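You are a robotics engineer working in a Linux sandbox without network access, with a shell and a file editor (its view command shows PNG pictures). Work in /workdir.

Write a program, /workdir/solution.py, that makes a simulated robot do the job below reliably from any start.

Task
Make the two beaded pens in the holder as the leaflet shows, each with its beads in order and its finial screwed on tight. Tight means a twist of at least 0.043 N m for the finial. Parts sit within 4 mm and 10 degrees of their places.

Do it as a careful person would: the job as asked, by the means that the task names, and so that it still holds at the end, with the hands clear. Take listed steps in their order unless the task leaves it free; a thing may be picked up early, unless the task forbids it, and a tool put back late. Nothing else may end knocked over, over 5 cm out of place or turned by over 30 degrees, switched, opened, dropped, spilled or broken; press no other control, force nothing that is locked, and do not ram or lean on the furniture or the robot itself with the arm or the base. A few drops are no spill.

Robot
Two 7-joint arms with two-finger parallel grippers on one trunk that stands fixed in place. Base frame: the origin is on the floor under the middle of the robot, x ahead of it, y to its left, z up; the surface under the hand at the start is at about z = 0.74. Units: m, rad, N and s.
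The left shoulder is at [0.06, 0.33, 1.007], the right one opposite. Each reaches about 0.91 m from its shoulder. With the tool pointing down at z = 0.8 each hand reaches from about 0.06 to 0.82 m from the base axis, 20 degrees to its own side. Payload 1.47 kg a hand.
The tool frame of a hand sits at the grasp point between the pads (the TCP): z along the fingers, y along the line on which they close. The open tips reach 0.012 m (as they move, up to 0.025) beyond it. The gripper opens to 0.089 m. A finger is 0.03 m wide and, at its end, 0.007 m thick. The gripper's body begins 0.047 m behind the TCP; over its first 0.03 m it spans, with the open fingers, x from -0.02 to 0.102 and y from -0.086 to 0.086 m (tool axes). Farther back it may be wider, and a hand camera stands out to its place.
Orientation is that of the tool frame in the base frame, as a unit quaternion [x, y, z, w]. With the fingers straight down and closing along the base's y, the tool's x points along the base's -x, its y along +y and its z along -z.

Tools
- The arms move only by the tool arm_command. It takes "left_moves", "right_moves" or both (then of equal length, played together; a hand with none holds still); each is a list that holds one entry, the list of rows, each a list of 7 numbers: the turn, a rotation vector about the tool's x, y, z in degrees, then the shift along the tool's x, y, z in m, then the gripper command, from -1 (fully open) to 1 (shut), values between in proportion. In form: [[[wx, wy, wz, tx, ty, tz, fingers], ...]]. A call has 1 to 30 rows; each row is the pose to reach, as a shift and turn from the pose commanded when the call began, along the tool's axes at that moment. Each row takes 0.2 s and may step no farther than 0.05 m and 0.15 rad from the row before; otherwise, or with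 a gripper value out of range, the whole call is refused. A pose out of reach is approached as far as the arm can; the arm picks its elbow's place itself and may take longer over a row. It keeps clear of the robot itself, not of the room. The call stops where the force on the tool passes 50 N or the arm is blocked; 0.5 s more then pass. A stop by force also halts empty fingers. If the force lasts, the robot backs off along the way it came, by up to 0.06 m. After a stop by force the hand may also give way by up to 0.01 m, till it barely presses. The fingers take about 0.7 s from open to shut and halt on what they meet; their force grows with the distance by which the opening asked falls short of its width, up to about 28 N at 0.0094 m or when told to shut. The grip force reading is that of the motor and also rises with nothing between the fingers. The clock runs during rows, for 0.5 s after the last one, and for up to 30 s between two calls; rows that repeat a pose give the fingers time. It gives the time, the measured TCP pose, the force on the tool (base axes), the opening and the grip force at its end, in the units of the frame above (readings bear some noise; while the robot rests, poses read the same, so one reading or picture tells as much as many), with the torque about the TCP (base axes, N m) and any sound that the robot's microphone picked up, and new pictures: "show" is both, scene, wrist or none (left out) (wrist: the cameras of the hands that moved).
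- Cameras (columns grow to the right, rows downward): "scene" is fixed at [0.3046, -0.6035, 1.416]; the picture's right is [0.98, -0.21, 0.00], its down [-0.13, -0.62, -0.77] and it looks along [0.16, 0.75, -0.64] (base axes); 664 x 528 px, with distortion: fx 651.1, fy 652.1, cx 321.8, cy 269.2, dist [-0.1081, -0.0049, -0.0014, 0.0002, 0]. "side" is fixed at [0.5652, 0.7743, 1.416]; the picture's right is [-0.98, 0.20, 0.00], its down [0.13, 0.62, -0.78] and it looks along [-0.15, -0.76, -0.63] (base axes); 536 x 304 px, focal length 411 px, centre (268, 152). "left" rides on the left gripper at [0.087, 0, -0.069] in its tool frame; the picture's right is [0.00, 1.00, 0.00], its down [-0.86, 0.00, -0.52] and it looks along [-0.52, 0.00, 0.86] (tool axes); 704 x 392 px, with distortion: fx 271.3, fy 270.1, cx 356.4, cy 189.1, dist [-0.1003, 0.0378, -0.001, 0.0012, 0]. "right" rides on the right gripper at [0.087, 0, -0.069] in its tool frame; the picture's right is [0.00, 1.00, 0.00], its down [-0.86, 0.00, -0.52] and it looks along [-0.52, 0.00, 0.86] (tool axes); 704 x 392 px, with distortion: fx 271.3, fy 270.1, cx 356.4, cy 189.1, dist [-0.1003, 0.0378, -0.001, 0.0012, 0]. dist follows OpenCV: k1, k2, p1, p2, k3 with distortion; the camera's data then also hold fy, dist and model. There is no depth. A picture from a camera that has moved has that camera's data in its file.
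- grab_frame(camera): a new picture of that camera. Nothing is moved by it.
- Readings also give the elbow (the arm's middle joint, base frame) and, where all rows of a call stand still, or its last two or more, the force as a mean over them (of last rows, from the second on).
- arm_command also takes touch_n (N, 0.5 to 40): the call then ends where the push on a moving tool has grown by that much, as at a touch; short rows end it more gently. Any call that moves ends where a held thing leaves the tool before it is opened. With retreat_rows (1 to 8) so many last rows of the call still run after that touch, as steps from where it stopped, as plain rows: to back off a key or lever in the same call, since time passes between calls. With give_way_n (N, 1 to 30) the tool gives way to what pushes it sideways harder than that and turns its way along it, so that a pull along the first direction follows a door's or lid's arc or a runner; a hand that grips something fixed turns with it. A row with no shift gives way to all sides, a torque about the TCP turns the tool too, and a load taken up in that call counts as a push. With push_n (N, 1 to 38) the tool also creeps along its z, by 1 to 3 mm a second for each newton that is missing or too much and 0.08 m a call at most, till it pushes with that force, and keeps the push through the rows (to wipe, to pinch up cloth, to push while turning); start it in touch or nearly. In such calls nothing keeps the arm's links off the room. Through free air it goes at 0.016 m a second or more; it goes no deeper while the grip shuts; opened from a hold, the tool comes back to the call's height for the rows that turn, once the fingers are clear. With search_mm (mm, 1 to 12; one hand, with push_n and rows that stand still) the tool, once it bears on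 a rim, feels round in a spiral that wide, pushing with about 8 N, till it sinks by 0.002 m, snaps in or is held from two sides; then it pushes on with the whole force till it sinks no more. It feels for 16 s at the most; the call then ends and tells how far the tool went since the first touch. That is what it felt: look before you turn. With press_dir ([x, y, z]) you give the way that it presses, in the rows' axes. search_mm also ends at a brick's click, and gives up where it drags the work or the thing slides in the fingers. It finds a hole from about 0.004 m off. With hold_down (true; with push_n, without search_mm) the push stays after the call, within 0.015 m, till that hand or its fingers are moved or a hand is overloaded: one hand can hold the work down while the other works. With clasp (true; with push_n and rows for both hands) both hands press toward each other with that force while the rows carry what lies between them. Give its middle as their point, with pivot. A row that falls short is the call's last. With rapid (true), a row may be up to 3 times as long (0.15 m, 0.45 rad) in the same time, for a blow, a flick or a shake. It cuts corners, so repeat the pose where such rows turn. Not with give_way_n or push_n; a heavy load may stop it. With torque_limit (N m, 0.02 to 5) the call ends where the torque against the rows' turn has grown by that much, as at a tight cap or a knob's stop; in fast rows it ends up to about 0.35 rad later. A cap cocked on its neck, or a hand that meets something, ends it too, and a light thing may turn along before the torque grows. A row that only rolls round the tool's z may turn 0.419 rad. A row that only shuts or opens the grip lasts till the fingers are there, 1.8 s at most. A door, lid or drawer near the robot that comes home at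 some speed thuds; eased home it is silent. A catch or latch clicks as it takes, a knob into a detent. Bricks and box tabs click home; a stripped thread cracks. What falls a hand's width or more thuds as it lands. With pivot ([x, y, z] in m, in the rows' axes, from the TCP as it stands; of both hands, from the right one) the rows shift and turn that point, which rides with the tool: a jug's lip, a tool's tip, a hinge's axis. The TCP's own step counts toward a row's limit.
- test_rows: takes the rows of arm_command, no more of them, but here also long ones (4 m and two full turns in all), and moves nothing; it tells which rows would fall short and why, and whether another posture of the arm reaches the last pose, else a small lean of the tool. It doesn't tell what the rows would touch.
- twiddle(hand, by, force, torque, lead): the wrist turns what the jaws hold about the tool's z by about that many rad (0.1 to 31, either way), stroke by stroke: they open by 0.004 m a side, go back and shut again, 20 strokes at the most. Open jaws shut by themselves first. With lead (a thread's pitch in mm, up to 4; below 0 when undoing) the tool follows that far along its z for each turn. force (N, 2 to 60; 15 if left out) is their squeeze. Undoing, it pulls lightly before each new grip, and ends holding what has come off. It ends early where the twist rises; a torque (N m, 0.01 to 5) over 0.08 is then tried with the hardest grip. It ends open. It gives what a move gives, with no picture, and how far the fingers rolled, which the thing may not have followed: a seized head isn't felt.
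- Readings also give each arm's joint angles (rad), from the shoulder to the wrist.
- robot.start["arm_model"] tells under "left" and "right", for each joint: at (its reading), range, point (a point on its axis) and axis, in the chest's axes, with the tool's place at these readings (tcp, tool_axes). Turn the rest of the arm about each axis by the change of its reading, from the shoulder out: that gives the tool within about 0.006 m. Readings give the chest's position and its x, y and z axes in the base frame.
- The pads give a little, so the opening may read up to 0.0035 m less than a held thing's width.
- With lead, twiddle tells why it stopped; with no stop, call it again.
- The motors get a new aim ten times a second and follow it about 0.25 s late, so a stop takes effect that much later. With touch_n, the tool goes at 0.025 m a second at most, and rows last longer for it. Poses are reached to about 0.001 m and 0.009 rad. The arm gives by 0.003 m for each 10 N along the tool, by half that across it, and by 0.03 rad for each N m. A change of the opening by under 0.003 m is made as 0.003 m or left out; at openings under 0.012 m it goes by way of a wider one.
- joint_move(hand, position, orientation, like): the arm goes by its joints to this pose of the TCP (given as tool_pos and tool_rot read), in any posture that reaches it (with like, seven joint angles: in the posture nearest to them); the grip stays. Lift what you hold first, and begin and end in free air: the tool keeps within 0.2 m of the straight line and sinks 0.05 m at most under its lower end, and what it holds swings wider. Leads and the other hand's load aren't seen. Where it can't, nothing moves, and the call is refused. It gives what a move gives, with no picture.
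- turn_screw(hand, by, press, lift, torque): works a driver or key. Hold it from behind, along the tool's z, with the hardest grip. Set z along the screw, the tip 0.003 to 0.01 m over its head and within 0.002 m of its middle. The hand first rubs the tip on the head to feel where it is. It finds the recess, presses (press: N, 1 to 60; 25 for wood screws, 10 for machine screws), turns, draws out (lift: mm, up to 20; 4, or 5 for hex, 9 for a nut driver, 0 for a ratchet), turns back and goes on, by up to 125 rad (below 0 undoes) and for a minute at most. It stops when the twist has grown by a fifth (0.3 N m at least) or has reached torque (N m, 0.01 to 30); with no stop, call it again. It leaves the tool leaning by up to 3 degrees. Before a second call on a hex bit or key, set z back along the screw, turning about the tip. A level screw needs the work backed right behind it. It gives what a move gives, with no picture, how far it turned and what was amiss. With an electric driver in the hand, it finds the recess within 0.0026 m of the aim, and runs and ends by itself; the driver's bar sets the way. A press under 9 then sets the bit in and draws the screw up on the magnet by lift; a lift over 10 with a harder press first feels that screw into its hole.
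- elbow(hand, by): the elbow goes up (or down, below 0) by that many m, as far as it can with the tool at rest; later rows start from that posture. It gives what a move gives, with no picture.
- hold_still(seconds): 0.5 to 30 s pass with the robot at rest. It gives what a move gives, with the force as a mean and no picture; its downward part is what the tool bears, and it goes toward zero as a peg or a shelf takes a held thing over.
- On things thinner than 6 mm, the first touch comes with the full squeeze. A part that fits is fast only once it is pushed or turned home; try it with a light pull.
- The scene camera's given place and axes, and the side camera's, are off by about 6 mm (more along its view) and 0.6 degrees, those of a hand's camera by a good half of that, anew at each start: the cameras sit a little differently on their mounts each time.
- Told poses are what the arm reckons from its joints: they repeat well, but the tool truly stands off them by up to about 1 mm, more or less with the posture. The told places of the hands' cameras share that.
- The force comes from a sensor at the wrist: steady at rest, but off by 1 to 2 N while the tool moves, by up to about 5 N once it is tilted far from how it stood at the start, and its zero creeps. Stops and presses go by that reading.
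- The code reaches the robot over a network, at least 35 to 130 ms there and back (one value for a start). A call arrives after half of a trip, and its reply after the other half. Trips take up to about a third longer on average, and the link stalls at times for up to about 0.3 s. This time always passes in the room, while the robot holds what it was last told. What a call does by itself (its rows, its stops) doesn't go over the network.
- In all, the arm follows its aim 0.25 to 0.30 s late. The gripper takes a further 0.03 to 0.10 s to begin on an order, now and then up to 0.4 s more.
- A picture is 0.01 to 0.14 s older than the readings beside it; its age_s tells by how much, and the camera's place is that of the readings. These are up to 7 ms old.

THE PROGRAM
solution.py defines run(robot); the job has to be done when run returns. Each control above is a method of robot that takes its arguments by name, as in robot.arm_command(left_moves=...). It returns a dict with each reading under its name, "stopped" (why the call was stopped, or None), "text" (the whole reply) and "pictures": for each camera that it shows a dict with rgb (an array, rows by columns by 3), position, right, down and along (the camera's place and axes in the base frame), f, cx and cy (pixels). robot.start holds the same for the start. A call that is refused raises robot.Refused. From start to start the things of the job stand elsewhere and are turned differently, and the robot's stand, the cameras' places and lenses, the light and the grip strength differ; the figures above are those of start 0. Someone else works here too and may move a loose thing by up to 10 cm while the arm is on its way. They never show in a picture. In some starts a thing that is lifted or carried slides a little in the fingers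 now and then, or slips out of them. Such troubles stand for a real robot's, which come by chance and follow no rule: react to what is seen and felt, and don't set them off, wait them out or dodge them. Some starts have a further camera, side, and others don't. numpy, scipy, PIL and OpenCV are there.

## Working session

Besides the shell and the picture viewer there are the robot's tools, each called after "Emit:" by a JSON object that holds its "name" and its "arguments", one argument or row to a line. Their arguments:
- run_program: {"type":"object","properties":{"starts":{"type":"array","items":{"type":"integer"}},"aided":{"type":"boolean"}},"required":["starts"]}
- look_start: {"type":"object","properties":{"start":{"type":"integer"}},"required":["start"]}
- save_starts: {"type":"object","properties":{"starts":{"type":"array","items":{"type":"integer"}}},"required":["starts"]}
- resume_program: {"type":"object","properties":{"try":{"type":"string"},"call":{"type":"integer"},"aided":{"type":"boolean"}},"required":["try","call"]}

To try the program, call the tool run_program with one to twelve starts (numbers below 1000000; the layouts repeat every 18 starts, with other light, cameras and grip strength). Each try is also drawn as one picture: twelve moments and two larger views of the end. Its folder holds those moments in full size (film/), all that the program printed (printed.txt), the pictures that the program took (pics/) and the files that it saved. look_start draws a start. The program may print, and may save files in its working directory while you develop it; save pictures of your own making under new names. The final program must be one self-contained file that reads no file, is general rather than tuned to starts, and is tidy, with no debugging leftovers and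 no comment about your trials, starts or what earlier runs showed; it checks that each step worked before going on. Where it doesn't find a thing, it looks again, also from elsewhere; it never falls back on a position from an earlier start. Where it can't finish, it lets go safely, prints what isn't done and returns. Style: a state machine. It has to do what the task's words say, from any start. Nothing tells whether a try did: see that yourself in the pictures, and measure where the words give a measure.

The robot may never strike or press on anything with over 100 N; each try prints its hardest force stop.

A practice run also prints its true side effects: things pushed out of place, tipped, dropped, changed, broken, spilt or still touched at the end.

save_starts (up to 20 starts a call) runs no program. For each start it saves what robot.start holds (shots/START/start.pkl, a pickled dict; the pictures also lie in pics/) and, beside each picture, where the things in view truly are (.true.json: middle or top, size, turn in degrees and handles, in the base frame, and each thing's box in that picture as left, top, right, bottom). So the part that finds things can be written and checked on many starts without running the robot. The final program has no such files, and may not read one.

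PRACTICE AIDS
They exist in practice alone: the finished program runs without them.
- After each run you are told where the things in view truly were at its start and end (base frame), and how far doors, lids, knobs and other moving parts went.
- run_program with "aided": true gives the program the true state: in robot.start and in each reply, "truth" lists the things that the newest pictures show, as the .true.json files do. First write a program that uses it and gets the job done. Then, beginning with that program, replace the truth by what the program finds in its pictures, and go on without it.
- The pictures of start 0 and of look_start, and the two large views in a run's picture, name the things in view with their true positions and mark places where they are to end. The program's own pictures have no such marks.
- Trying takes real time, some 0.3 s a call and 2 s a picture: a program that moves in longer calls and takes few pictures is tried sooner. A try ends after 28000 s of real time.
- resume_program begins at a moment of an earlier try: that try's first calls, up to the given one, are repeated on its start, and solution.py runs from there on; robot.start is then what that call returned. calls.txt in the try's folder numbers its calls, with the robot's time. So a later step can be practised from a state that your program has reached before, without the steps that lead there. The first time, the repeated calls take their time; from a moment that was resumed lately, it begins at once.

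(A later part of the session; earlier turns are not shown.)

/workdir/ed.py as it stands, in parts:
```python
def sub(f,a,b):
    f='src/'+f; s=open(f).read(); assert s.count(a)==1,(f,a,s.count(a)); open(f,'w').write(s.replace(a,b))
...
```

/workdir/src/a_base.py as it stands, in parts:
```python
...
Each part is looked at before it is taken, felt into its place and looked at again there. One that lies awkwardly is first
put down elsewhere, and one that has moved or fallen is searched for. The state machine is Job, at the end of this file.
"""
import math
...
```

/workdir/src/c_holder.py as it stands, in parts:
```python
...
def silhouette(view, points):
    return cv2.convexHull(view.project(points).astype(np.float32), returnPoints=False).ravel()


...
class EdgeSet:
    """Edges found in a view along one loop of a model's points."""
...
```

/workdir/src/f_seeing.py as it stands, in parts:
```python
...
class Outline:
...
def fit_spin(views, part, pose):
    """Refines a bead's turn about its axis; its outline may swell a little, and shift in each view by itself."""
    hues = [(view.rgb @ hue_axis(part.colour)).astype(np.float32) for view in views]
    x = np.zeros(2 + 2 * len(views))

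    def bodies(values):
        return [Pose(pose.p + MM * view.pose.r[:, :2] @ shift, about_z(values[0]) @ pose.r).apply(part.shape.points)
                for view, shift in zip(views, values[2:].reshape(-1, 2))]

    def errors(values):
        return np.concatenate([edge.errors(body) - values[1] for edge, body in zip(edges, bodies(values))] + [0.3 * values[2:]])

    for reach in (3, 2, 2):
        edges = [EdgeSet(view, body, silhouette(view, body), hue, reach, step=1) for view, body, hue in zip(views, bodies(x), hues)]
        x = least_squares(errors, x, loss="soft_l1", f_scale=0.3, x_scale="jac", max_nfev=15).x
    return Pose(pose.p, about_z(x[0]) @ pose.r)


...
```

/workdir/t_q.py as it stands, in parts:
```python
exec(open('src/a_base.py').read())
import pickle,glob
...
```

```bash
cd /workdir && cat src/f_seeing2.py src/g_grasps.py
```

```text
# Least scores of a sighting: where the part was, where it has gone from there, and where that is not known.
STILL_THERE, TURNED_UP, BEYOND_DOUBT = 0.15, 0.28, 0.5
NEAR_EDGE = 0.24           # of the table's usable part


class Eyes:
    """Keeps the bench's knowledge up to date from the hands' pictures."""

    def __init__(self, bench):
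        self.bench = bench
        self.mirages = []        # places that seemed to hold a part until they were looked at closely

    def mask(self, view):
        bench = self.bench
        view.hide(bench.holder.apply(HOLDER_BOX), 1)
        hide_leaflet(view, bench.leaflet)
        for part in bench.parts:
            if part.mounted:
                view.hide(bench.seat(part).apply(part.shape.points), 4)
        return view

    def survey(self, views):
        top = TopView([self.mask(view) for view in views], [0.56, -0.02], 0.3, 0.52)
        self.bench.fixtures += top.clutter()
        self.update(views, top, least=0.08)

    def scan(self, view, centre, reach, tolerance=0.0):
        """Looks over the table round a point; gives the loose parts that it shows."""
        return self.update([self.mask(view)], TopView([view], centre, reach, reach), tolerance=tolerance)

    def update(self, views, top, least=TURNED_UP, tolerance=0.0):
        loose = sorted(self.bench.loose(), key=lambda part: (part.shape is FINIAL, part.shape is not BARREL))
        seen = {}

        def accept(part, sighting):
            seen[part] = sighting
            for view in best_views(views, sighting.pose.p, len(views)):
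                view.hide(sighting.pose.apply(part.shape.points), 1)

        for part in loose:
            if part.pose is not None and top.covers(part.pose.apply(part.shape.middle)):
                sighting = examine(views, part, part.pose)
                if sighting and sighting.score >= STILL_THERE and self.is_free(part, sighting.pose, seen):
                    accept(part, sighting)
                elif sighting:
                    part.certainty, part.upset = 0.0, part.upset or part.is_tipped(part.pose)
        for part in sorted((part for part in loose if part not in seen), key=lambda part: part.certainty > 0):
            spots = (pose for pose in top.spots(part) if self.is_free(part, pose, seen) and
                     all(np.linalg.norm(pose.p - mirage) > 0.006 for mirage in self.mirages))
            sightings = filter(None, (examine(views, part, pose) for pose in islice(spots, 5)))
            best = best_of(sighting for sighting in sightings if self.is_free(part, sighting.pose, seen))
            if best and best.score >= (BEYOND_DOUBT if part.certainty > 0 else least):
                if part.certainty == 0 or np.linalg.norm(best.pose.p - part.pose.p) < 0.13:
                    accept(part, best)
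        for part, sighting in seen.items():
            part.certainty = max(part.certainty, sighting.score)
            if part.pose is None or np.linalg.norm(sighting.pose.p - part.pose.p) > tolerance:
                part.pose = sighting.pose
        return set(seen)

    def is_free(self, part, pose, seen):
        """Whether nothing else is at that place; a finial is easily mistaken, so there the parts not seen just now count too."""
        others = {other: other.pose for other in self.bench.loose()
                  if part.shape is FINIAL and other is not part and other.certainty > 0}
        others.update({other: sighting.pose for other, sighting in seen.items()})
        taken = Obstacles(self.bench.fixtures, [other.balls(place) for other, place in others.items()])
        middle = pose.apply(part.shape.middle)
        # Colourless parts are not looked for on the holder's shiny feet.
        body = balls_at(middle, 0.002) if part.colour in TINTS else balls_at([middle[0], middle[1], TABLE + 0.002], 0.004)
        return middle[0] > NEAR_EDGE and taken.gap_to_balls(body) > 0

    def in_hand(self, view, part, held, holder):
        """The part's pose in the tool's frame, after it may have slid between the fingers."""
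        pose = view.tool @ held
        if part.shape is BARREL:
            return view.tool.inverse() @ self.pen_in_hand(view, pose, holder)
        fitted, strength = settle([view], part, pose, [view.tool.r[:, 2]], 0.006, in_hand=True)
        sunk = (fitted.p - pose.p) @ view.tool.r[:, 2] if strength > 0.3 else 0.0
        # A part that sits lower looks like one that sits nearer to the camera, so the shift is shared between the two.
        nearer = (0.2 if part.shape is FINIAL else 0.55) * np.clip(sunk, -0.0035, 0.0025)
        return held.shifted([nearer, 0, sunk - nearer])

    def pen_in_hand(self, view, pose, holder):
        """A held pen's pose, from the edge at which its barrel tapers; beyond a small shift, the pen has swung in the grip."""
        top = view.project(holder.apply(level_grid([0, 0], 0.018, 0.064, 0.004, HOLDER_HEIGHT).reshape(-1, 3)))
        wood = view.sample(top[view.sees(top)]) + 1
        bluer_than_wood = view.rgb[..., 2] - np.median(wood[:, 2] / wood[:, 1]) * view.rgb[..., 1]
        inward = unit((view.pose.p - pose.p) * [1, 1, 0])
        edge = pose.apply([0, 0, -BARREL_LENGTH]) + inward * BARREL.width / 2
        points = edge + np.linspace(-0.002, 0.002, 5)[:, None] * view.tool.r[:, 1]
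        pixels = view.project(points)
        flow = (view.project(points + MM * inward) - pixels) / MM
        offsets, steepness = steepest_fall(view, bluer_than_wood, pixels, unit(flow), 22)
        offset = np.median(offsets / np.linalg.norm(flow, axis=1)) if np.median(steepness) > 2 else 0.0
        shift = np.clip(offset, -0.0015, 0.0015)
        return Pose(pose.p + shift * inward, turn((offset - shift) / BARREL_LENGTH * np.cross(inward, UP)) @ pose.r)

    def on_rod(self, view, part, holder):
        """Fits a bead at its seat: its pose, and the strength of its outline."""
        return settle([view], part, self.bench.seat(part, holder), np.eye(3)[:2], 0.003)

    def rod_top(self, view, part, mouth, holder):
        """A pen leans in its hole; the topmost bead shows which way, and for a finial the grey tip within that bead too."""
        pen = self.bench.pen(part.side)
        below = pen[pen.index(part) - 1]
        if below.shape is BARREL:
            return mouth
        pose, strength = self.on_rod(view, below, holder)
        if strength <= 0.25:
            return mouth
        top = np.array([pose.p[0], pose.p[1], mouth[2]])
        if part.shape is not FINIAL:
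            return top
        across = np.linspace(-0.0035, 0.0035, 71)[:, None] * view.tool.r[:, 1]
        colours = view.sample(view.project(top + across - np.linspace(0.001, 0.004, 7)[:, None, None] * UP)) + 8
        grey = (colours.min(2) / colours.max(2)).mean(0)
        return top + across[23 + np.convolve(grey, np.hanning(31), "same")[23:-23].argmax()]

    def pen_follows(self, before, after, part, holder):
        """Whether the beads rose with the hand between two views."""
        beads = self.bench.pen(part.side)[2:-1]
        points = np.linspace(self.bench.seat(beads[0], holder).p, self.bench.seat(beads[-1], holder).p, 40)
        points = points + 0.007 * unit((before.pose.p - points) * [1, 1, 0])
        points = points[:, None] + np.linspace(-0.004, 0.004, 5)[:, None] * before.tool.r[:, 1]
        first = tint_of(np.log(before.sample(before.project(points)) + 8))
        shares = np.linspace(-0.3, 1.3, 17)
        changes = [tint_of(np.log(after.sample(after.project(points + share * (after.pose.p - before.pose.p))) + 8)) - first
                   for share in shares]
        return shares[np.argmin([np.abs(change).mean() for change in changes])] > 0.65

    def from_the_side(self, views, part, holder):
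        """A bead's pose in the holder's frame, from side views of its pen; marks the parts over it as hiding it."""
        pen, seat, period = self.bench.pen(part.side), self.bench.seat(part, holder), part.shape.period
        pose, strength = settle(views, part, seat, np.eye(3)[:2], 0.003, np.arange(-period / 2, period / 2, 6 * DEG))
        if strength < 0.2:
            raise Trouble(f"the {part.colour} bead is not seen well enough")
        for view, upper in product(views, pen[pen.index(part) + 1:]):
            view.hide(self.bench.seat(upper, holder).shifted(pose.p - seat.p).apply(upper.shape.points), 1)
        return holder.inverse() @ fit_spin(views, part, pose)

    def is_mounted(self, view, part, holder):
        """A barrel must show up to the height of its seat and no higher; a finial must cover the last bead's top."""
        ground = view.project(level_grid(holder.p, 0.25, 0.3, 0.02, TABLE).reshape(-1, 3))
        table = np.median(np.log(view.sample(ground[view.sees(ground)]) + 8), 0)
        seat = self.bench.seat(part, holder).p
        near = unit((view.pose.p - seat) * [1, 1, 0])

        def shown(colour, points):
            return likeness(colour, np.log(view.sample(view.project(points)) + 8) - table).mean()

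        if part.shape is BARREL:
            below, above = (seat + BARREL.width / 2 * near + np.linspace(*span, 9)[:, None] * UP
                            for span in ((-0.022, -0.006), (0.01, 0.018)))
            return shown(part.colour, below) > 0.5 > shown(part.colour, above)
        if part.shape is FINIAL:
            bead = self.bench.pen(part.side)[-2]
            pose, strength = self.on_rod(view, bead, holder)
            face = pose.p + ring(0.0038, bead.shape.height / 2)
            return strength > 0.2 and shown(bead.colour, face) < 0.5
        pose, strength = self.on_rod(view, part, holder)
        return strength > 0.25 and (Outline(view, part, pose).colouring(ground) or 0) > 0.35


# ---------------------------------------------------------------- choosing grasps, places and viewpoints

HALF_FINGER = 0.015
HOVER = 0.018              # a held part stops this far over the rod or the hole, to be looked at
PEN_ENTRY = 0.040          # a pen is let go with its point this deep in the hole
PEN_CAUGHT = 0.025         # from this depth on it slides home by its own weight
STEEPEST_PITCH = 64 * DEG  # with the fingertips still the lowest point of the hand
LOOKING_OPENING, PEERING_OPENING = 0.032, 0.045


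@dataclass
class Pinch:
    stance: Stance
    width: float
    cost: float = 0.0
    swing: float = 0.0         # the pitch to add before the part is put down


@dataclass
class Grasp:
    arm: Arm
    stance: Stance
    opening: float
    approach: float = 0.045    # the part is approached, and left, along the fingers over this length
    pinch: Pinch = None

    @property
    def above(self):
        return self.stance.shifted(-self.approach * self.stance.pose.r[:, 2])

    def gap(self, obstacles):
        return min(obstacles.gap_to_hand(self.stance.toward(self.above, share).pose, self.opening) for share in (0, 0.5, 1))


def low_stance(point, yaw, pitch, inset, height):
    """The stance with the fingertips' lower corner at a height over the table, and the point inset from that corner."""
    sign = 1 if pitch <= 0 else -1
    corner = np.array([point[0], point[1], TABLE + height]) - sign * inset * heading(yaw)
    return Stance.placing([sign * HALF_FINGER, 0, TIP], corner, yaw, pitch)


def pen_pinches(pose, to_mount):
    away = bearing(-pose.r[:, 2])
    if to_mount:
        return [Pinch(low_stance(pose.apply([0, 0, -0.007]), away, pitch * DEG, 0, 0.0015), BARREL.width, cost)
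                for pitch, cost in ((-30, 0), (-36, 0.8), (-24, 2.5))]
    return [Pinch(low_stance(pose.apply([0, 0, z]), away + flip, pitch * DEG, 0.006 if pitch else HALF_FINGER, height),
                  BARREL.width, abs(pitch) / 15 + 30 * abs(z + 0.02) + 400 * height)
            for z in (-0.003, -0.015, -0.03, -0.045, -0.058) for flip in (0, math.pi)
            for pitch, height in ((0, 0.0015), (0, 0.0065), (25, 0.0015), (-25, 0.0015))]


def righting_pinches(shape, pose):
    """A tipped part is held in that corner of the pads which stays low while the hand pitches to set it up."""
    axis, pitch = pose.r[:, 2], -3 * DEG
    tilt = math.acos(np.clip(axis[2], -1, 1))
    if axis[2] < -0.9:
        yaws = np.arange(12) * 30 * DEG
    else:
        yaws = [bearing(-axis)] + [bearing(axis)] * int(shape is not FINIAL and axis[2] < 0.1)
    return [Pinch(low_stance(pose.p, yaw, pitch, 2 * HALF_FINGER - 0.005, 0.0015),
                  width=float(np.ptp(pose.apply(shape.points) @ heading(yaw + math.pi / 2))),
                  cost=-10, swing=min(tilt, STEEPEST_PITCH - pitch)) for yaw in yaws]


def pinches(part, pose, to_mount, square):
    """The ways to take a part; to be mounted it is held so that the hand can bring it there."""
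    shape = part.shape
    if shape is BARREL:
        return pen_pinches(pose, to_mount)
    any_yaw = list(square + np.arange(24) * 15 * DEG)
    yaws = list(yaw_of(pose) + np.arange(0, 2 * math.pi - 0.01, shape.period)) if shape.period else any_yaw
    if to_mount:
        height = 0.004 if shape is FINIAL else 0.0015
        stances = [] if part.is_tipped(pose) else [low_stance(pose.p, yaw, 0, HALF_FINGER, height) for yaw in yaws]
        return [Pinch(stance, shape.width) for stance in stances]
    turns, righting = [(yaw, shape.width, 0) for yaw in yaws], []
    if part.is_tipped(pose):
        square_to_axis = bearing(pose.r[:, 2]) + np.arange(0, 360, 180 if shape is DISC else 90) * DEG
        turns = [(yaw, 2 * shape.radius, 0) for yaw in square_to_axis]
        righting = righting_pinches(shape, pose)
    elif shape.period:
        turns += [(yaw, 2 * shape.radius, 2 + 16 * (wrap(yaw - yaw_of(pose), shape.period) / shape.period) ** 2)
                  for yaw in any_yaw]
    cover, heights = (0.0018, (0.0015, 0.0035, 0.0043)) if shape is DISC else (0.0035, (0.0015, 0.005, 0.0065))
    choices = [(0, HALF_FINGER + shift, height, 100 * abs(shift) + 400 * height)
               for shift in (0, 0.005, -0.005, 0.009, -0.009, 0.0115, -0.0115) for height in heights]
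    choices += [(pitch * DEG, cover / math.tan(abs(pitch) * DEG), 0.0015, 0.6 + (pitch / 18) ** 2)
                for pitch in (15, -15, 28, -28, 42, -42)]
    return righting + [Pinch(low_stance(pose.p, yaw, pitch, inset, height), width, cost + askew)
                       for yaw, width, askew in turns for pitch, inset, height, cost in choices]


def gripped(held):
    """Closing fingers centre a part between them and square it to their faces."""
    across, axis = np.array([0, 1.0, 0]), unit(held.r[:, 2] * [1, 0, 1])
    return Pose(held.p * [1, 0, 1], np.stack([np.cross(across, axis), across, axis], 1))


def upright_pitch(held):
    """The hand's pitch that sets a held part's axis upright."""
    return math.atan2(held.r[0, 2], -held.r[2, 2])


def entering_end(part):
    return np.array([0, 0, -PEN_POINT if part.shape is BARREL else -part.shape.height / 2])


def viewing(target, yaw, pitch, distance, aside=(0, -0.12)):
    """The stance that has the target at this distance from the hand's camera, aside from its axis by these slopes."""
    return Stance.placing(CAMERA.apply(distance * unit([*aside, 1])), target, yaw, pitch)


class Planner:
    def __init__(self, bench, arms):
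        self.bench, self.arms = bench, arms
        self.fumbled = []        # stances in which a grasp has failed

    def mouth(self, part, arm):
        """Where a part first meets what takes it: the hole's rim or the rod's top."""
        rise = 0 if part.shape is BARREL else SHOULDER_SEATED + ROD_TOP
        return arm.holder.apply(HOLES[part.side] + rise * UP)

    def depth(self, part):
        """How far beyond its mouth a part is carried."""
        if part.shape is BARREL:
            return PEN_ENTRY
        return SHOULDER_SEATED + ROD_TOP - self.bench.rise_of(part) + part.shape.height / 2 - 0.0015

    def delivery(self, part, arm, held):
        """The stance from which the arm can mount a part that it holds this way, or None."""
        around = self.bench.obstacles(without=self.bench.pen(part.side))
        pitch, square = upright_pitch(held), yaw_of(arm.holder)
        over = self.mouth(part, arm) + HOVER * UP
        stances = [Stance.placing(held.apply(entering_end(part)), over, square + part.shape.seated_yaw + yaw, pitch)
                   for yaw in np.arange(0, 2 * math.pi - 0.01, part.shape.period or 30 * DEG)]

        def strain(stance):
            cramped = max(0.27 - stance.pose.apply([0, 0, -0.31])[0], 0)
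            return abs(arm.roll(stance)) + 1.5 * abs(math.sin(stance.yaw - square)) + 40 * cramped

        for stance in sorted(stances, key=strain):
            end = stance.shifted(-(HOVER + self.depth(part)) * UP)
            joints = arm.posture(stance)
            if joints is None or around.gap_to_hand(end.pose, part.shape.width + 0.014) < 0.002:
                continue
            if arm.trace([stance, end], joints, around, Bulk(part.shape.width)) is not None:
                if arm.way_down(stance, self.bench.obstacles(without=[part]), Bulk(part.shape.width, part.balls(held))):
                    return stance
        return None

    def grasps(self, part, pose, obstacles, to_mount, favoured=None):
        """The grasps that can be made, the best first."""
        found = []
        approach = 0.07 if obstacles.gap_to_balls(part.balls(pose.shifted(0.04 * UP))) < 0.008 else 0.045
        for pinch in pinches(part, pose, to_mount, yaw_of(self.bench.holder)):
            stance = pinch.stance
            if any(np.linalg.norm(stance.p - old.p) < 0.006 and abs(wrap(stance.yaw - old.yaw)) < 0.4
                   and abs(stance.pitch - old.pitch) < 0.08 for old in self.fumbled[-4:]):
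                continue
            for slack in (0.014, 0.008):
                opening = pinch.width + slack
                gap = Grasp(None, stance, opening, approach).gap(obstacles)
                if gap >= 0.004:
                    break
            if gap < (0.003 if to_mount else 0.0012):
                continue
            cost = pinch.cost + 300 * max(0.012 - gap, 0) + 200 * (0.014 - slack)
            for arm in self.arms:
                stretch = np.linalg.norm(stance.pose.apply([0, 0, -0.25]) - arm.kinematics.shoulder)
                strain = 0.4 * abs(arm.roll(stance)) + 15 * max(stretch - 0.6, 0) + 0.8 * (arm is not favoured)
                found.append((cost + strain, Grasp(arm, stance, opening, approach, pinch)))
        deliverable = {}
        for _, grasp in sorted(found, key=lambda choice: choice[0]):
            arm = grasp.arm
            if deliverable.get((arm, grasp.stance.pitch)) is False:
                continue
            joints = arm.posture(grasp.above)
            if joints is None or arm.posture(grasp.stance) is None:
                continue
            if arm.trace([grasp.above, grasp.stance], joints, Obstacles(), Bulk(grasp.opening)) is None:
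                continue
            held = grasp.stance.pose.inverse() @ pose
            if to_mount and not deliverable.setdefault((arm, grasp.stance.pitch), self.delivery(part, arm, held) is not None):
                continue
            if arm.way_down(grasp.above, obstacles, Bulk(grasp.opening, part.balls(held))):
                yield grasp

    def can_mount(self, part, pose):
        """Whether a part at this pose can be taken and mounted when its turn comes."""
        parts = self.bench.parts
        obstacles = self.bench.obstacles(without=[part], seated=parts[:parts.index(part)] if part.shape is BARREL else parts)
        return next(self.grasps(part, pose, obstacles, True), None) is not None

    def hemmed_in(self, part):
        """Whether a part lies so near the holder that it has to be moved before it can be mounted."""
        if part.certainty == 0 or np.linalg.norm(part.pose.p - self.bench.holder.p) > 0.15:
            return False
        return not self.can_mount(part, part.pose)

    def way_to_take(self, part, to_mount, favoured):
        """A grasp, and where to put the part down first if it cannot be mounted from where it lies."""
        obstacles = self.bench.obstacles(without=[part])
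        if to_mount:
            for grasp in self.grasps(part, part.pose, obstacles, True, favoured):
                return grasp, None
        for grasp in islice(self.grasps(part, part.pose, obstacles, False, favoured), 6):
            there = self.place_aside(part, grasp)
            if there:
                return grasp, there
        self.fumbled.clear()
        raise Trouble("there is no way to take it")

    def place_aside(self, part, grasp):
        """How to put a part down where it can then be taken to be mounted, or None."""
        arm, held = grasp.arm, grasp.stance.pose.inverse() @ part.pose
        now, later = self.bench.obstacles(without=[part]), self.bench.obstacles(without=[part], seated=self.bench.parts)
        spots = level_grid([0.5, -0.03], 0.16, 0.33, 0.03, part.pose.p[2]).reshape(-1, 3)
        room = 0.022 if part.shape is BARREL else 0.035
        for spot in sorted(spots, key=lambda spot: np.linalg.norm(spot - part.pose.p)):
            if np.linalg.norm((spot - self.bench.holder.p) * [1, 0.75, 0]) < 0.11:
                continue
            relaxed = bearing(arm.kinematics.shoulder - spot)
            for yaw in (grasp.stance.yaw, relaxed, relaxed + 1, relaxed - 1, relaxed + 2, relaxed - 2):
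                stance = Stance.placing(held.p, spot, yaw, grasp.stance.pitch + grasp.pinch.swing)
                underside = (stance.pose @ held).apply(part.shape.points)[:, 2].min()
                lowest = min(lowest_of_hand(stance.pose, grasp.opening) - 0.001, underside)
                there = Grasp(arm, stance.shifted((TABLE - lowest) * UP), grasp.opening)
                pose = part.resting(there.stance.pose @ held)
                if min(now.gap_to_balls(part.balls(pose)), later.gap_to_balls(part.balls(pose))) < room or there.gap(now) < 0.01:
                    continue
                if arm.posture(there.stance) is None or not arm.way_down(there.above, now, Bulk(grasp.opening, part.balls(held))):
                    continue
                if self.can_mount(part, pose):
                    return there
                if part.shape is not BARREL:
                    break
        return None

    def way_to_turn(self, part, on_rod, favoured):
        """Two grasps of a bead on its rod, by a corner of the pads alone, between which its spin is undone as far as can be."""
        obstacles, around = self.bench.obstacles(), self.bench.obstacles(without=self.bench.pen(part.side))
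        spin, choices = part.shape.spin(on_rod), []
        flats = np.arange(0, 2 * math.pi - 0.01, part.shape.period)
        for arm, flat, pitch, share in product(self.arms, flats, (45, -45, 38, -38), (1, 0.5, 0)):
            pose, corner = arm.holder @ on_rod, [math.copysign(HALF_FINGER, pitch), 0, TIP]
            ends = [Stance.placing(corner, pose.p - math.copysign(0.003, pitch) * heading(yaw), yaw, pitch * DEG)
                    for yaw in yaw_of(pose) - spin + flat + np.array([share * spin, 0])]
            cost = abs(arm.roll(ends[0])) + (arm is not favoured) + (45 - abs(pitch)) / 3 + 20 * (1 - share)
            choices.append((cost, *(Grasp(arm, stance, part.shape.width + 0.012, 0.05) for stance in ends)))
        for _, first, last in sorted(choices, key=lambda choice: choice[0]):
            arm, bulk, way = first.arm, Bulk(first.opening), [first.above, first.stance, last.stance, last.above]
            if all(grasp.gap(around) > 0.005 and arm.way_down(grasp.above, obstacles, bulk) for grasp in (first, last)):
                if arm.trace(way, arm.posture(first.above), around, bulk) is not None:
                    return first, last
        raise Trouble("there is no way to turn it")

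    def side_views(self, side, arm):
        """Up to four stances from which the camera looks between the fingers at a pen's beads, each at another angle."""
        pen = self.bench.pen(side)
        obstacles, around = self.bench.obstacles(), self.bench.obstacles(without=pen)
        target, lowest = (self.bench.seat(part).p for part in (pen[3], pen[1]))
        facing = bearing(target - arm.kinematics.shoulder) + math.pi
        stances = (viewing(target, facing + arm.side * roll * DEG, -10 * DEG, 0.17, (0, 0.3)) for roll in range(140, -141, -20))
        return list(islice((stance for stance in stances if obstacles.gap_to_hand(stance.pose, PEERING_OPENING) > 0.008
                            and not around.hide_from((stance.pose @ CAMERA).p, lowest, 0.012)
                            and arm.way_down(stance, obstacles, Bulk(PEERING_OPENING))), 4))

    def viewpoints(self, target, distance, favoured, pitches=(31, 15, 45, 0), turned_by=0.0, arms=None):
        """(arm, stance) from which a hand's camera sees the target, the handiest first."""
        obstacles = self.bench.obstacles()
        choices = []
        for arm in arms or self.arms:
            offset = target - arm.kinematics.shoulder
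            for roll in np.arange(-120, 121, 30) * DEG:
                for rank, pitch in enumerate(pitches):
                    for farther in (0, 0.05, 0.11):
                        stance = viewing(target, bearing(offset) + math.pi + roll, pitch * DEG, distance + farther)
                        cost = (0.5 * abs(roll - turned_by) + 0.7 * rank + 15 * farther + 1.0 * (arm is not favoured)
                                + 12 * max(np.linalg.norm(offset[:2]) - 0.62, 0))
                        choices.append((cost, arm, stance))
        for _, arm, stance in sorted(choices, key=lambda choice: choice[0]):
            eye = (stance.pose @ CAMERA).p
            if obstacles.gap_to_hand(stance.pose, LOOKING_OPENING) < 0.015 or obstacles.hide_from(eye, target, 0.006):
                continue
            if arm.way_down(stance, obstacles, Bulk(LOOKING_OPENING)):
                yield arm, stance
```

```bash
cd /workdir && cat src/d_leaflet.py src/e_parts.py; cat x_common.py x7.py
```

```text
# ---------------------------------------------------------------- the leaflet, as something to keep clear of

LEAFLET_WIDTH, LEAFLET_HEIGHT = 0.42, 0.297
LEAFLET_SLOPE = np.array([0.453, 0.0, 0.891])


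def leaflet_points(leaflet, across, up):
    """Points of the board; its frame lies in the middle of its foot, with x to its back."""
    across, up = np.broadcast_arrays(np.asarray(across, float), np.asarray(up, float))
    return leaflet.apply(across[..., None] * [0, 1, 0] + up[..., None] * LEAFLET_SLOPE)


def hide_leaflet(view, leaflet):
    rows, columns = view.hidden.shape
    board = leaflet @ Pose(np.zeros(3), about_y(math.asin(LEAFLET_SLOPE[0])))
    eye = board.inverse().apply(view.pose.p)
    rays = view.rays(np.stack(np.meshgrid(np.arange(1.5, columns, 4), np.arange(1.5, rows, 4)), -1)) @ board.r
    hit = eye - rays * (eye[0] / np.where(np.abs(rays[..., :1]) > 1e-6, rays[..., :1], 1e-6))
    covered = (eye[0] * rays[..., 0] < 0) & (np.abs(hit[..., 1]) < LEAFLET_WIDTH / 2 + 0.012) & (hit[..., 2] > -0.003)
    covered &= hit[..., 2] < LEAFLET_HEIGHT + 0.012
    view.hidden = np.maximum(view.hidden, cv2.resize(covered.astype(np.float32), (columns, rows)))


def print_density(view):
    """Where thin dark marks lie close together on a light ground, from 0 to 1."""
    grey = np.log(cv2.GaussianBlur(view.rgb.mean(2), (0, 0), 0.7) + 10)
    ground = cv2.morphologyEx(grey, cv2.MORPH_CLOSE, np.ones((9, 9), np.uint8))
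    marks = (ground - grey > 0.1) & (ground > np.median(grey) - 0.3)
    return np.clip(cv2.GaussianBlur(marks.astype(np.float32), (0, 0), 6) / 0.15, 0, 1)


def find_leaflet(views, holder):
    """The board's pose, from where the views agree on print inside a light outline of its size."""
    cell, gap = 0.006, 0.008
    across = np.arange(-0.5, 0.5, cell)
    up = np.concatenate([[-gap, gap], np.linspace(0.02, 0.27, 8), [LEAFLET_HEIGHT - gap, LEAFLET_HEIGHT + gap]])
    half = round(LEAFLET_WIDTH / 2 / cell)
    window = np.ones(2 * half + 1) / (2 * half + 1)
    layers = [np.dstack([np.log(cv2.GaussianBlur(view.rgb[..., 0], (0, 0), 1.5) + 10), print_density(view),
                         np.where(view.hidden > 0, 0, 1).astype(np.float32)]) for view in views]
    best = (-np.inf, None)
    for yaw in np.arange(-24, 25, 2) * DEG:
        for back in np.arange(0.1, 0.33, cell):
            leaflet = upright_pose(*(holder.p + back * heading(yaw)), yaw)
            grid = leaflet_points(leaflet, across[:, None], up[None, :])
            score = 0
            for view, layer in zip(views, layers):
                light, marks, seen = np.moveaxis(view.sample(view.project(grid), layer), 2, 0)
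                light[seen < 0.99] = np.nan
                foot, top = (np.nan_to_num(np.clip(light[:, i] - light[:, j], -0.25, 0.25)) for i, j in ((1, 0), (-2, -1)))
                sides = np.nan_to_num(np.clip(np.roll(light, -2, 0) - np.roll(light, 2, 0), -0.25, 0.25))[:, 2:-2].mean(1)
                printed = ((marks - 0.3) * seen)[:, 2:-2].mean(1)
                score = score + np.convolve(1.5 * foot + top + 0.5 * printed, window, "same")
                score = score + 0.7 * (np.roll(sides, half) - np.roll(sides, -half))
            at = half + int(score[half:-half].argmax())
            if score[at] > best[0]:
                best = (score[at], upright_pose(*leaflet.apply([0, across[at], 0]), yaw))
    return best[1]


# ---------------------------------------------------------------- the parts

SHOULDER_SEATED = 0.028    # a seated barrel's top, over the holder's top
BARREL_LENGTH, PEN_POINT, COLLAR_TOP, ROD_TOP = 0.062, 0.078, 0.004, 0.069
PEN_PLAY = 0.003           # how far a seated pen's tip can lean


@dataclass
class Shape:
    """A convex body round its hole's axis (z); fingers close along its y, which repeats every period."""
    name: str
    points: np.ndarray
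    width: float
    period: float
    tilts: tuple = ()          # of its axis, in degrees, at which it comes to rest after a fall
    seated_yaw: float = 0.0    # against the holder; the leaflet shows the beads with a corner to the front

    @property
    def height(self):
        return float(np.ptp(self.points[:, 2]))

    @property
    def middle(self):
        return (self.points[:, 2].min() + self.height / 2) * UP

    @property
    def radius(self):
        return float(np.linalg.norm(self.points[:, :2], axis=1).max())

    def is_upright(self, pose):
        """A bead may stand either way up."""
        return (pose.r[2, 2] if self is FINIAL else abs(pose.r[2, 2])) > 0.95

    def spin(self, pose):
        """How far a pose in the holder's frame is turned from the way that the leaflet shows."""
        return wrap(yaw_of(pose) - self.seated_yaw, self.period)

    def on_table(self, point, rot):
        return Pose(np.array([point[0], point[1], TABLE - (self.points @ rot[2]).min()]), rot)

    def tipped(self, point, tilt, direction):
        """On the table, on one of its faces, with its axis tilted toward a direction."""
        return self.on_table(point, about_z(direction) @ about_y(tilt) @ about_z(math.pi / 2))


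def turned(profile, count=24, phase=0.0):
    """A body from (radius, height) pairs in millimetres."""
    return MM * np.vstack([ring(radius, z, count, phase) for radius, z in profile])


def mirrored(profile):
    return profile + [(radius, -z) for radius, z in profile]


ROUND = Shape("round", turned(mirrored([(7.8, 0.8), (7.3, 2.8), (6.3, 4.7), (4.9, 6.1), (3.5, 7.0)])),
              0.0153, 0.0, (30, 50, 70, 90))
DISC = Shape("disc", turned(mirrored([(9.3, 2.8), (8.1, 4.0)])), 0.0185, 0.0, (90,))
HEXAGON = Shape("hexagon", turned(mirrored([(9.4, 3.0), (5.3, 7.5)]), 6), 0.0164, 60 * DEG, (55, 90))
CUBE = Shape("cube", turned(mirrored([(9.9, 7.0)]), 4, 45 * DEG), 0.014, 90 * DEG, (45, 90), 45 * DEG)
FINIAL = Shape("finial", turned([(6.6, -7.5), (6.6, 2.5), (5.8, 5.0), (4.0, 6.7), (1.5, 7.5)]), 0.0133, 0.0, (90, 180))
BARREL = Shape("barrel", turned([(7.8, 0.0), (7.8, -62.0), (3.9, -70.0)], 4, 45 * DEG), 0.011, 90 * DEG)


@dataclass(eq=False)
class Part:
    """A bead's or finial's frame lies in its middle, a pen's where the rod leaves the barrel."""
    colour: str
    shape: Shape
    side: str
    pose: Pose = None
    certainty: float = 0.0     # the best score with which it was seen there
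    confirmed: bool = False    # whether it was seen from straight above
    upset: bool = False        # whether it has fallen, and it is not yet known which way up it lies
    mounted: bool = False
    square: bool = False       # whether it was seen to face as the leaflet shows, on the finished pen
    tries: int = 0

    def __str__(self):
        return f"{self.colour} {self.shape.name} ({self.side} pen)"

    @property
    def has_corners(self):
        return self.shape is CUBE or self.shape is HEXAGON

    def is_tipped(self, pose):
        return self.shape is not BARREL and not self.shape.is_upright(pose)

    def resting(self, pose):
        """The usual pose on the table below a pose."""
        if self.shape is BARREL:
            return self.shape.tipped(pose.p, math.pi / 2, bearing(pose.r[:, 2]))
        return self.shape.on_table(pose.p, about_z(yaw_of(pose)))

    def balls(self, pose):
        if self.shape is not BARREL:
            return balls_at(pose.p, self.shape.radius + 0.0005)
        along = np.arange(-PEN_POINT + 0.003, ROD_TOP, 0.005)
        return balls_at(pose.apply(along[:, None] * UP), np.where(along < COLLAR_TOP, 0.0065, 0.003))


def leaflet_steps():
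    """The parts in the order of the leaflet's steps 2 to 8."""
    return [Part("pink", BARREL, "left"), Part("teal", BARREL, "right"),
            Part("green", CUBE, "right"), Part("red", ROUND, "left"),
            Part("black", DISC, "right"), Part("white", DISC, "left"),
            Part("blue", ROUND, "right"), Part("orange", HEXAGON, "left"),
            Part("teal", DISC, "right"), Part("pink", DISC, "left"),
            Part("purple", HEXAGON, "right"), Part("yellow", CUBE, "left"),
            Part("chrome", FINIAL, "right"), Part("chrome", FINIAL, "left")]


class Bench:
    """What is known of the things on the table."""

    def __init__(self):
        self.parts = leaflet_steps()
        self.holder = None
        self.fixtures = []

    def set_fixtures(self, holder, leaflet):
        self.holder, self.leaflet = holder, leaflet
        board = leaflet @ Pose(np.zeros(3), about_y(math.asin(LEAFLET_SLOPE[0])))
        half = LEAFLET_WIDTH / 2 + 0.015
        self.fixtures = [Block(holder, HOLDER_BOX[0], HOLDER_BOX[-1], 0.004),
                         Block(holder, [-0.011, -0.092, -0.004], [0.011, 0.092, 0.0015], 0.004),
                         Block(holder, [-0.004, -0.086, -0.004], [0.004, 0.086, 0.0045], 0.004),
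                         Block(board, [-0.01, -half, 0], [0.1, half, LEAFLET_HEIGHT + 0.015], 0.02)]

    def pen(self, side):
        return [part for part in self.parts if part.side == side]

    def rise_of(self, part):
        """The height of a mounted part's frame over its hole."""
        pen = self.pen(part.side)
        if part.shape is BARREL:
            return SHOULDER_SEATED
        below = sum(bead.shape.height for bead in pen[1:pen.index(part)])
        return SHOULDER_SEATED + COLLAR_TOP + below + part.shape.height / 2 + 0.001 * (part.shape is FINIAL)

    def seat(self, part, holder=None):
        return (holder or self.holder) @ Pose(HOLES[part.side] + self.rise_of(part) * UP, about_z(part.shape.seated_yaw))

    def loose(self):
        return [part for part in self.parts if not part.mounted]

    def askew(self):
        return [part for part in self.parts if part.has_corners and not part.square]

    def obstacles(self, without=(), seated=()):
        """What is in the way; parts named as seated are counted at their seats ahead of time."""
        lying = [part for part in self.loose() if part.pose is not None and not (part in seated and part.shape is BARREL)]
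        standing = [part for part in self.parts if part.mounted or part in seated]
        return Obstacles(self.fixtures, [part.balls(part.pose) for part in lying if part not in without] +
                         [part.balls(self.seat(part)) + [0, 0, 0, PEN_PLAY] for part in standing if part not in without])


import pickle
LOG=[]
def keep(view,tag,**k):
    LOG.append(dict(tag=tag,rgb=view.rgb.astype(np.uint8),told=(view.told.p,view.told.r),pose=(view.pose.p,view.pose.r),focal=view.focal,centre=view.centre,dist=view.dist,hidden=view.hidden>0,**k))
    return view
def dump(): pickle.dump(LOG,open('log.pkl','wb'))
class Spy:
    """wraps the robot, keeps the truth"""
    def __init__(s,r):
        s._r=r; s.start=r.start; s.Refused=r.Refused; s.truth={}; s.clock=0; s.calls=0; s.note(r.start)
    def note(s,rep):
        s.clock=rep.get('clock',s.clock)
        if rep.get('truth'):
            s.latest=rep['truth']
            for t in rep['truth']:
                if t['name']!='finial': s.truth[t['name']]=t
    def __getattr__(s,n):
        def f(**k):
            if n=='joint_move': print('   [joint_move]',np.round(k['like'],2))
            rep=getattr(s._r,n)(**k); s.calls+=1; s.note(rep); s.last=rep
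            if rep.get('stopped') and 'as was asked' not in rep['stopped'] and 'asked for' not in rep['stopped']: print('   [%s stopped: %s]'%(n,rep['stopped'][:150]))
            return rep
        return f
def mm(v): return np.round(np.asarray(v)*1000,1)
def true_pose(t):
    c=np.array(t['centre'],float); n=t['name']
    if 'pen' in n:
        if t['tilt']<20: return Pose(c+UP*0.0045,about_z(t['yaw']*DEG))
        d=(t['yaw']+180)*DEG; p=c+heading(d)*0.0045
        return BARREL.tipped(p,math.pi/2,d)
    yaw=t['yaw']+(45 if 'cube' in n else 90 if 'hexagon' in n else 0)
    H={'cube':14,'round':14,'disc':8,'hexagon':15}.get(n.split()[1] if ' ' in n else '',15)*MM
    if abs(c[2]-TABLE-H/2)<0.001: c[2]=TABLE+H/2
    return Pose(c,about_z(yaw*DEG))
def true_name(p):
    return 'finial' if p.shape is FINIAL else f'{p.colour} pen barrel' if p.shape is BARREL else f'{p.colour} {p.shape.name} bead'
def set_truth(bench,T):
    fins=sorted([t for t in T if t['name']=='finial'],key=lambda t:t['centre'][1])
    for p in bench.parts:
        p.pose=true_pose(fins.pop(0) if p.shape is FINIAL else [t for t in T if t['name']==true_name(p)][0])


# ---- dev wrapper
_look=Arm.look
def look(s):
    v=_look(s)
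    keep(v,STATE[0],arm=s.name,part=JOB.part and JOB.bench.parts.index(JOB.part),truth=getattr(ROBOT,'latest',None),opening=s.opening,tool=(s.pose.p,s.pose.r),clock=ROBOT.clock,
         held=JOB.held and (JOB.held.p.copy(),JOB.held.r),holder=s.holder and (s.holder.p,s.holder.r),mounted=[p.mounted for p in JOB.bench.parts],
         poses=[p.pose and (p.pose.p,p.pose.r) for p in JOB.bench.parts],cert=[p.certainty for p in JOB.bench.parts],mount=s.mount,leaflet=(JOB.bench.leaflet.p,JOB.bench.leaflet.r) if JOB.bench.holder else None)
    LOG[-1]['rgb']=cv2.imencode('.png',LOG[-1]['rgb'])[1]; LOG[-1]['hidden']=np.packbits(LOG[-1]['hidden'])
    return v
Arm.look=look
STATE=['']
def _wrap(name):
    f=getattr(Job,name)
    def g(s):
        STATE[0]=name; print('#',name,s.part,s.arm.name,round(ROBOT.clock),'pic',len(LOG),'call',ROBOT.calls); return f(s)
    setattr(Job,name,g)
for _s in State:
    if _s is not State.DONE: _wrap(_s.name.lower())
_update=Eyes.update
def update(s,views,top,**k):
    old={p:(p.pose,p.certainty) for p in s.bench.parts}; seen=_update(s,views,top,**k)
    for p,(q,c) in old.items():
        if q is None:
            if p.certainty<0.35: print('weak',p,round(p.certainty,2))
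        elif np.linalg.norm(p.pose.p-q.p)>0.004: print('moved',p,mm(p.pose.p-q.p).round()[:2],round(p.certainty,2),STATE[0])
        elif c>0 and p.certainty==0: print('gone',p,STATE[0])
    return seen
Eyes.update=update
_inhand=Eyes.in_hand
def in_hand(s,v,p,h,H):
    n=_inhand(s,v,p,h,H); e=entering_end(p)
    if np.linalg.norm(n.apply(e)-h.apply(e))>0.002: print('slid',p,mm(n.apply(e)-h.apply(e)))
    return n
Eyes.in_hand=in_hand
_missed=Job.missed
def missed(s,c):
    print('miss',s.misses,s.part,c[7:]); return _missed(s,c)
Job.missed=missed
_twist=Job.twist
def twist(s,a,t):
    r=_twist(s,a,t); print('#  twist',round(s.rolled,1),r,s.arm.stopped,mm(s.arm.opening),s.arm.reply[s.arm.name+'_wrist_torque']); return r
Job.twist=twist
def short(l):
    for a,b in ((' (right pen)','R'),(' (left pen)','L'),('chrome ',''),('moved','mv'),('   ',''),('  ',' ')): l=l.replace(a,b)
    return l
def run(robot):
    global ROBOT,JOB
    ROBOT=Spy(robot)
    JOB=Job(ROBOT)
    import io,contextlib,traceback
    o=io.StringIO()
    try:
        with contextlib.redirect_stdout(o):
            try: (main if 'main' in globals() else Job.run)(JOB)
            except Exception: print(traceback.format_exc()[-700:])
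    finally:
        dump(); open('out.txt','w').write(o.getvalue())
        print('|'.join(short(l)[:100] for l in o.getvalue().split('\n') if l and not l.startswith(('#','   [joint')))[:2500])
_move=Arm.move
def move(s,*a,**k):
    r=_move(s,*a,**k)
    if STATE[0] in('thread','start_finial','insert') and JOB.target is not None: print('#  move',mm(s.pose.p-JOB.target.p),np.round(s.force@about_z(JOB.target.yaw),1),np.round(s.reply[s.name+'_wrist_torque']@about_z(JOB.target.yaw),2),r,round(JOB.planner.depth(JOB.part)*1e3,1))
    return r
Arm.move=move
```

```bash
cd /workdir && python - <<'E'
from ed import *
sub('src/f_seeing.py','''        edges = [EdgeSet(view, body, silhouette(view, body), hue, reach, step=1) for view, body, hue in zip(views, bodies(x), hues)]
''','''        edges = [EdgeSet(view, body, silhouette(view, body), hue, reach, step=1)
                 for view, body, hue in zip(views, bodies(x), hues)]
''')
sub('src/a_base.py','''put down elsewhere, and one that has moved or fallen is searched for. The state machine is Job, at the end of this file.
''','''put down elsewhere, and one that has moved or fallen is searched for. Last, beads with corners that have spun on their rods
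are turned back. The state machine is Job, at the end of this file.
''')
E
./build.sh x_common.py x7.py && python -c "import solution" && awk 'length>130{print FILENAME": "FNR}' src/*.py
```

```text
src/f_seeing.py: 149Traceback (most recent call last):
  File "<stdin>", line 2, in <module>
  File "/workdir/ed.py", line 2, in sub
    f='src/'+f; s=open(f).read(); assert s.count(a)==1,(f,a,s.count(a)); open(f,'w').write(s.replace(a,b))
                  ~~~~^^^
FileNotFoundError: [Errno 2] No such file or directory: 'src/src/f_seeing.py'
```

Emit:
{"name": "run_program", "arguments": {
  "starts": [119,123,125,126],
  "aided": true
}}

```text
start 119: the program ran to its end; ended at 908 s after 374 calls; force stops 0; side effects: none; picture: runs/043_start119/film.png
truly, at the start (base frame, m): pink pen barrel middle [0.578, 0.047, 0.745], turned -58.0 degrees; red round bead middle [0.444, 0.086, 0.747], turned -144.0 degrees; white disc bead middle [0.709, -0.405, 0.744], turned 176.0 degrees; orange hexagon bead middle [0.604, 0.207, 0.747], turned 158.0 degrees; pink disc bead middle [0.549, -0.058, 0.744], turned 138.0 degrees; yellow cube bead middle [0.749, -0.204, 0.747], turned -14.0 degrees; teal pen barrel middle [0.638, -0.314, 0.745], turned 121.0 degrees; green cube bead middle [0.715, 0.048, 0.747], turned 76.0 degrees; black disc bead middle [0.56, -0.166, 0.744], turned 68.0 degrees; blue round bead middle [0.658, 0.017, 0.747], turned -35.0 degrees; teal disc bead middle [0.782, -0.342, 0.744], turned -113.0 degrees; purple hexagon bead middle [0.495, -0.145, 0.747], turned 80.0 degrees; finial middle [0.571, -0.112, 0.748], turned 90.0 degrees; finial middle [0.539, -0.212, 0.748], turned 158.0 degrees
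truly, at the end (base frame, m): pink pen barrel middle [0.625, -0.11, 0.82], turned 87.0 degrees; red round bead middle [0.624, -0.11, 0.835], turned 166.0 degrees; white disc bead middle [0.625, -0.11, 0.846], turned 171.0 degrees; orange hexagon bead middle [0.624, -0.11, 0.857], turned 87.0 degrees; pink disc bead middle [0.624, -0.11, 0.869], turned 123.0 degrees; yellow cube bead middle [0.624, -0.11, 0.88], turned -3.0 degrees; teal pen barrel middle [0.625, -0.19, 0.82], turned 88.0 degrees; green cube bead middle [0.624, -0.19, 0.835], turned 89.0 degrees; black disc bead middle [0.624, -0.19, 0.846], turned 54.0 degrees; blue round bead middle [0.624, -0.19, 0.857], turned -57.0 degrees; teal disc bead middle [0.624, -0.19, 0.868], turned -114.0 degrees; purple hexagon bead middle [0.624, -0.19, 0.879], turned 34.0 degrees; finial middle [0.625, -0.11, 0.895], turned 58.0 degrees; finial middle [0.625, -0.191, 0.895], turned -174.0 degrees
weak finialL 0.35|Both pens are made.

start 123: the program ran to its end; ended at 906 s after 357 calls; force stops 0; side effects: none; picture: runs/043_start123/film.png
truly, at the start (base frame, m): pink pen barrel middle [0.571, 0.22, 0.745], turned -65.0 degrees; red round bead middle [0.317, 0.1, 0.747], turned -179.0 degrees; white disc bead middle [0.432, 0.046, 0.744], turned -93.0 degrees; orange hexagon bead middle [0.672, 0.054, 0.747], turned 177.0 degrees; pink disc bead middle [0.674, -0.204, 0.744], turned -92.0 degrees; yellow cube bead middle [0.336, -0.267, 0.747], turned -108.0 degrees; teal pen barrel middle [0.355, -0.133, 0.745], turned 102.0 degrees; green cube bead middle [0.691, 0.198, 0.747], turned -146.0 degrees; black disc bead middle [0.619, -0.247, 0.744], turned 153.0 degrees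; blue round bead middle [0.651, 0.257, 0.747], turned 82.0 degrees; teal disc bead middle [0.591, -0.021, 0.744], turned 129.0 degrees; purple hexagon bead middle [0.31, 0.136, 0.747], turned 25.0 degrees; finial middle [0.569, 0.104, 0.748], turned -64.0 degrees; finial middle [0.438, -0.081, 0.748], turned 119.0 degrees
truly, at the end (base frame, m): pink pen barrel middle [0.525, 0.04, 0.82], turned -4.0 degrees; red round bead middle [0.524, 0.04, 0.835], turned -106.0 degrees; white disc bead middle [0.525, 0.039, 0.846], turned -140.0 degrees; orange hexagon bead middle [0.525, 0.039, 0.857], turned -93.0 degrees; pink disc bead middle [0.525, 0.039, 0.869], turned -107.0 degrees; yellow cube bead middle [0.525, 0.039, 0.88], turned -92.0 degrees; teal pen barrel middle [0.525, -0.04, 0.82], turned -3.0 degrees; green cube bead middle [0.525, -0.041, 0.835], turned 179.0 degrees; black disc bead middle [0.525, -0.041, 0.846], turned 135.0 degrees; blue round bead middle [0.525, -0.041, 0.857], turned 63.0 degrees; teal disc bead middle [0.525, -0.041, 0.868], turned 156.0 degrees; purple hexagon bead middle [0.525, -0.041, 0.879], turned -32.0 degrees; finial middle [0.525, -0.04, 0.895], turned 21.0 degrees; finial middle [0.525, 0.04, 0.895], turned 145.0 degrees
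mv pink barrelL [ 2. -4.] 0.77 pick|mv pink barrelL [-2. 4.] 0.77 locate|miss 0 red roundL not go onto the rod|slid finialL [-0.6 0. -2.6]|Both pens are made.

start 125: the program ran to its end; ended at 989 s after 386 calls; force stops 0; side effects: none; picture: runs/043_start125/film.png
truly, at the start (base frame, m): pink pen barrel middle [0.634, 0.213, 0.745], turned -84.0 degrees; red round bead middle [0.557, 0.138, 0.747], turned -94.0 degrees; white disc bead middle [0.633, -0.266, 0.744], turned 114.0 degrees; orange hexagon bead middle [0.679, 0.159, 0.747], turned -91.0 degrees; pink disc bead middle [0.522, -0.075, 0.744], turned 78.0 degrees; yellow cube bead middle [0.748, -0.401, 0.747], turned -93.0 degrees; teal pen barrel middle [0.55, -0.214, 0.745], turned 78.0 degrees; green cube bead middle [0.433, 0.169, 0.747], turned -76.0 degrees; black disc bead middle [0.562, 0.06, 0.744], turned 106.0 degrees; blue round bead middle [0.456, 0.006, 0.747], turned 81.0 degrees; teal disc bead middle [0.746, -0.217, 0.744], turned -11.0 degrees; purple hexagon bead middle [0.751, -0.054, 0.747], turned -157.0 degrees; finial middle [0.751, 0.096, 0.748], turned 78.0 degrees; finial middle [0.613, -0.175, 0.748], turned -91.0 degrees
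truly, at the end (base frame, m): pink pen barrel middle [0.625, 0.04, 0.82], turned -92.0 degrees; red round bead middle [0.625, 0.04, 0.835], turned -99.0 degrees; white disc bead middle [0.625, 0.039, 0.846], turned 113.0 degrees; orange hexagon bead middle [0.625, 0.04, 0.857], turned -92.0 degrees; pink disc bead middle [0.625, 0.039, 0.869], turned 16.0 degrees; yellow cube bead middle [0.625, 0.039, 0.88], turned -2.0 degrees; teal pen barrel middle [0.625, -0.04, 0.82], turned 88.0 degrees; green cube bead middle [0.626, -0.04, 0.835], turned -90.0 degrees; black disc bead middle [0.626, -0.04, 0.846], turned 152.0 degrees; blue round bead middle [0.626, -0.04, 0.857], turned 38.0 degrees; teal disc bead middle [0.626, -0.041, 0.868], turned 38.0 degrees; purple hexagon bead middle [0.626, -0.04, 0.879], turned -88.0 degrees; finial middle [0.625, -0.04, 0.895], turned 91.0 degrees; finial middle [0.625, 0.04, 0.895], turned -113.0 degrees
slid finialL [-0.5 0. -2. ]|Both pens are made.

start 126: the program ran to its end; ended at 867 s after 343 calls; force stops 0; side effects: none; picture: runs/043_start126/film.png
truly, at the start (base frame, m): pink pen barrel middle [0.42, 0.194, 0.745], turned -129.0 degrees; red round bead middle [0.463, 0.089, 0.747], turned 17.0 degrees; white disc bead middle [0.617, -0.054, 0.744], turned 9.0 degrees; orange hexagon bead middle [0.476, 0.327, 0.747], turned -93.0 degrees; pink disc bead middle [0.424, -0.124, 0.744], turned 143.0 degrees; yellow cube bead middle [0.696, -0.148, 0.747], turned 20.0 degrees; teal pen barrel middle [0.533, -0.096, 0.745], turned 65.0 degrees; green cube bead middle [0.427, 0.01, 0.747], turned 23.0 degrees; black disc bead middle [0.62, -0.012, 0.744], turned 34.0 degrees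; blue round bead middle [0.546, 0.196, 0.747], turned 90.0 degrees; teal disc bead middle [0.361, 0.082, 0.744], turned -134.0 degrees; purple hexagon bead middle [0.377, 0.036, 0.747], turned -165.0 degrees; finial middle [0.5, 0.188, 0.748], turned 13.0 degrees; finial middle [0.658, -0.033, 0.748], turned -125.0 degrees; leaflet middle [0.802, 0.167, 0.873], turned -85.0 degrees
truly, at the end (base frame, m): pink pen barrel middle [0.525, 0.09, 0.82], turned -3.0 degrees; red round bead middle [0.525, 0.09, 0.835], turned 56.0 degrees; white disc bead middle [0.525, 0.09, 0.846], turned -21.0 degrees; orange hexagon bead middle [0.526, 0.089, 0.857], turned -93.0 degrees; pink disc bead middle [0.526, 0.089, 0.869], turned -172.0 degrees; yellow cube bead middle [0.526, 0.09, 0.88], turned 88.0 degrees; teal pen barrel middle [0.525, 0.01, 0.82], turned -2.0 degrees; green cube bead middle [0.526, 0.01, 0.835], turned 87.0 degrees; black disc bead middle [0.526, 0.01, 0.846], turned 87.0 degrees; blue round bead middle [0.526, 0.009, 0.857], turned 119.0 degrees; teal disc bead middle [0.526, 0.009, 0.868], turned -93.0 degrees; purple hexagon bead middle [0.526, 0.009, 0.879], turned -153.0 degrees; finial middle [0.525, 0.09, 0.895], turned 40.0 degrees; finial middle [0.526, 0.01, 0.895], turned 173.0 degrees
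Both pens are made.
```

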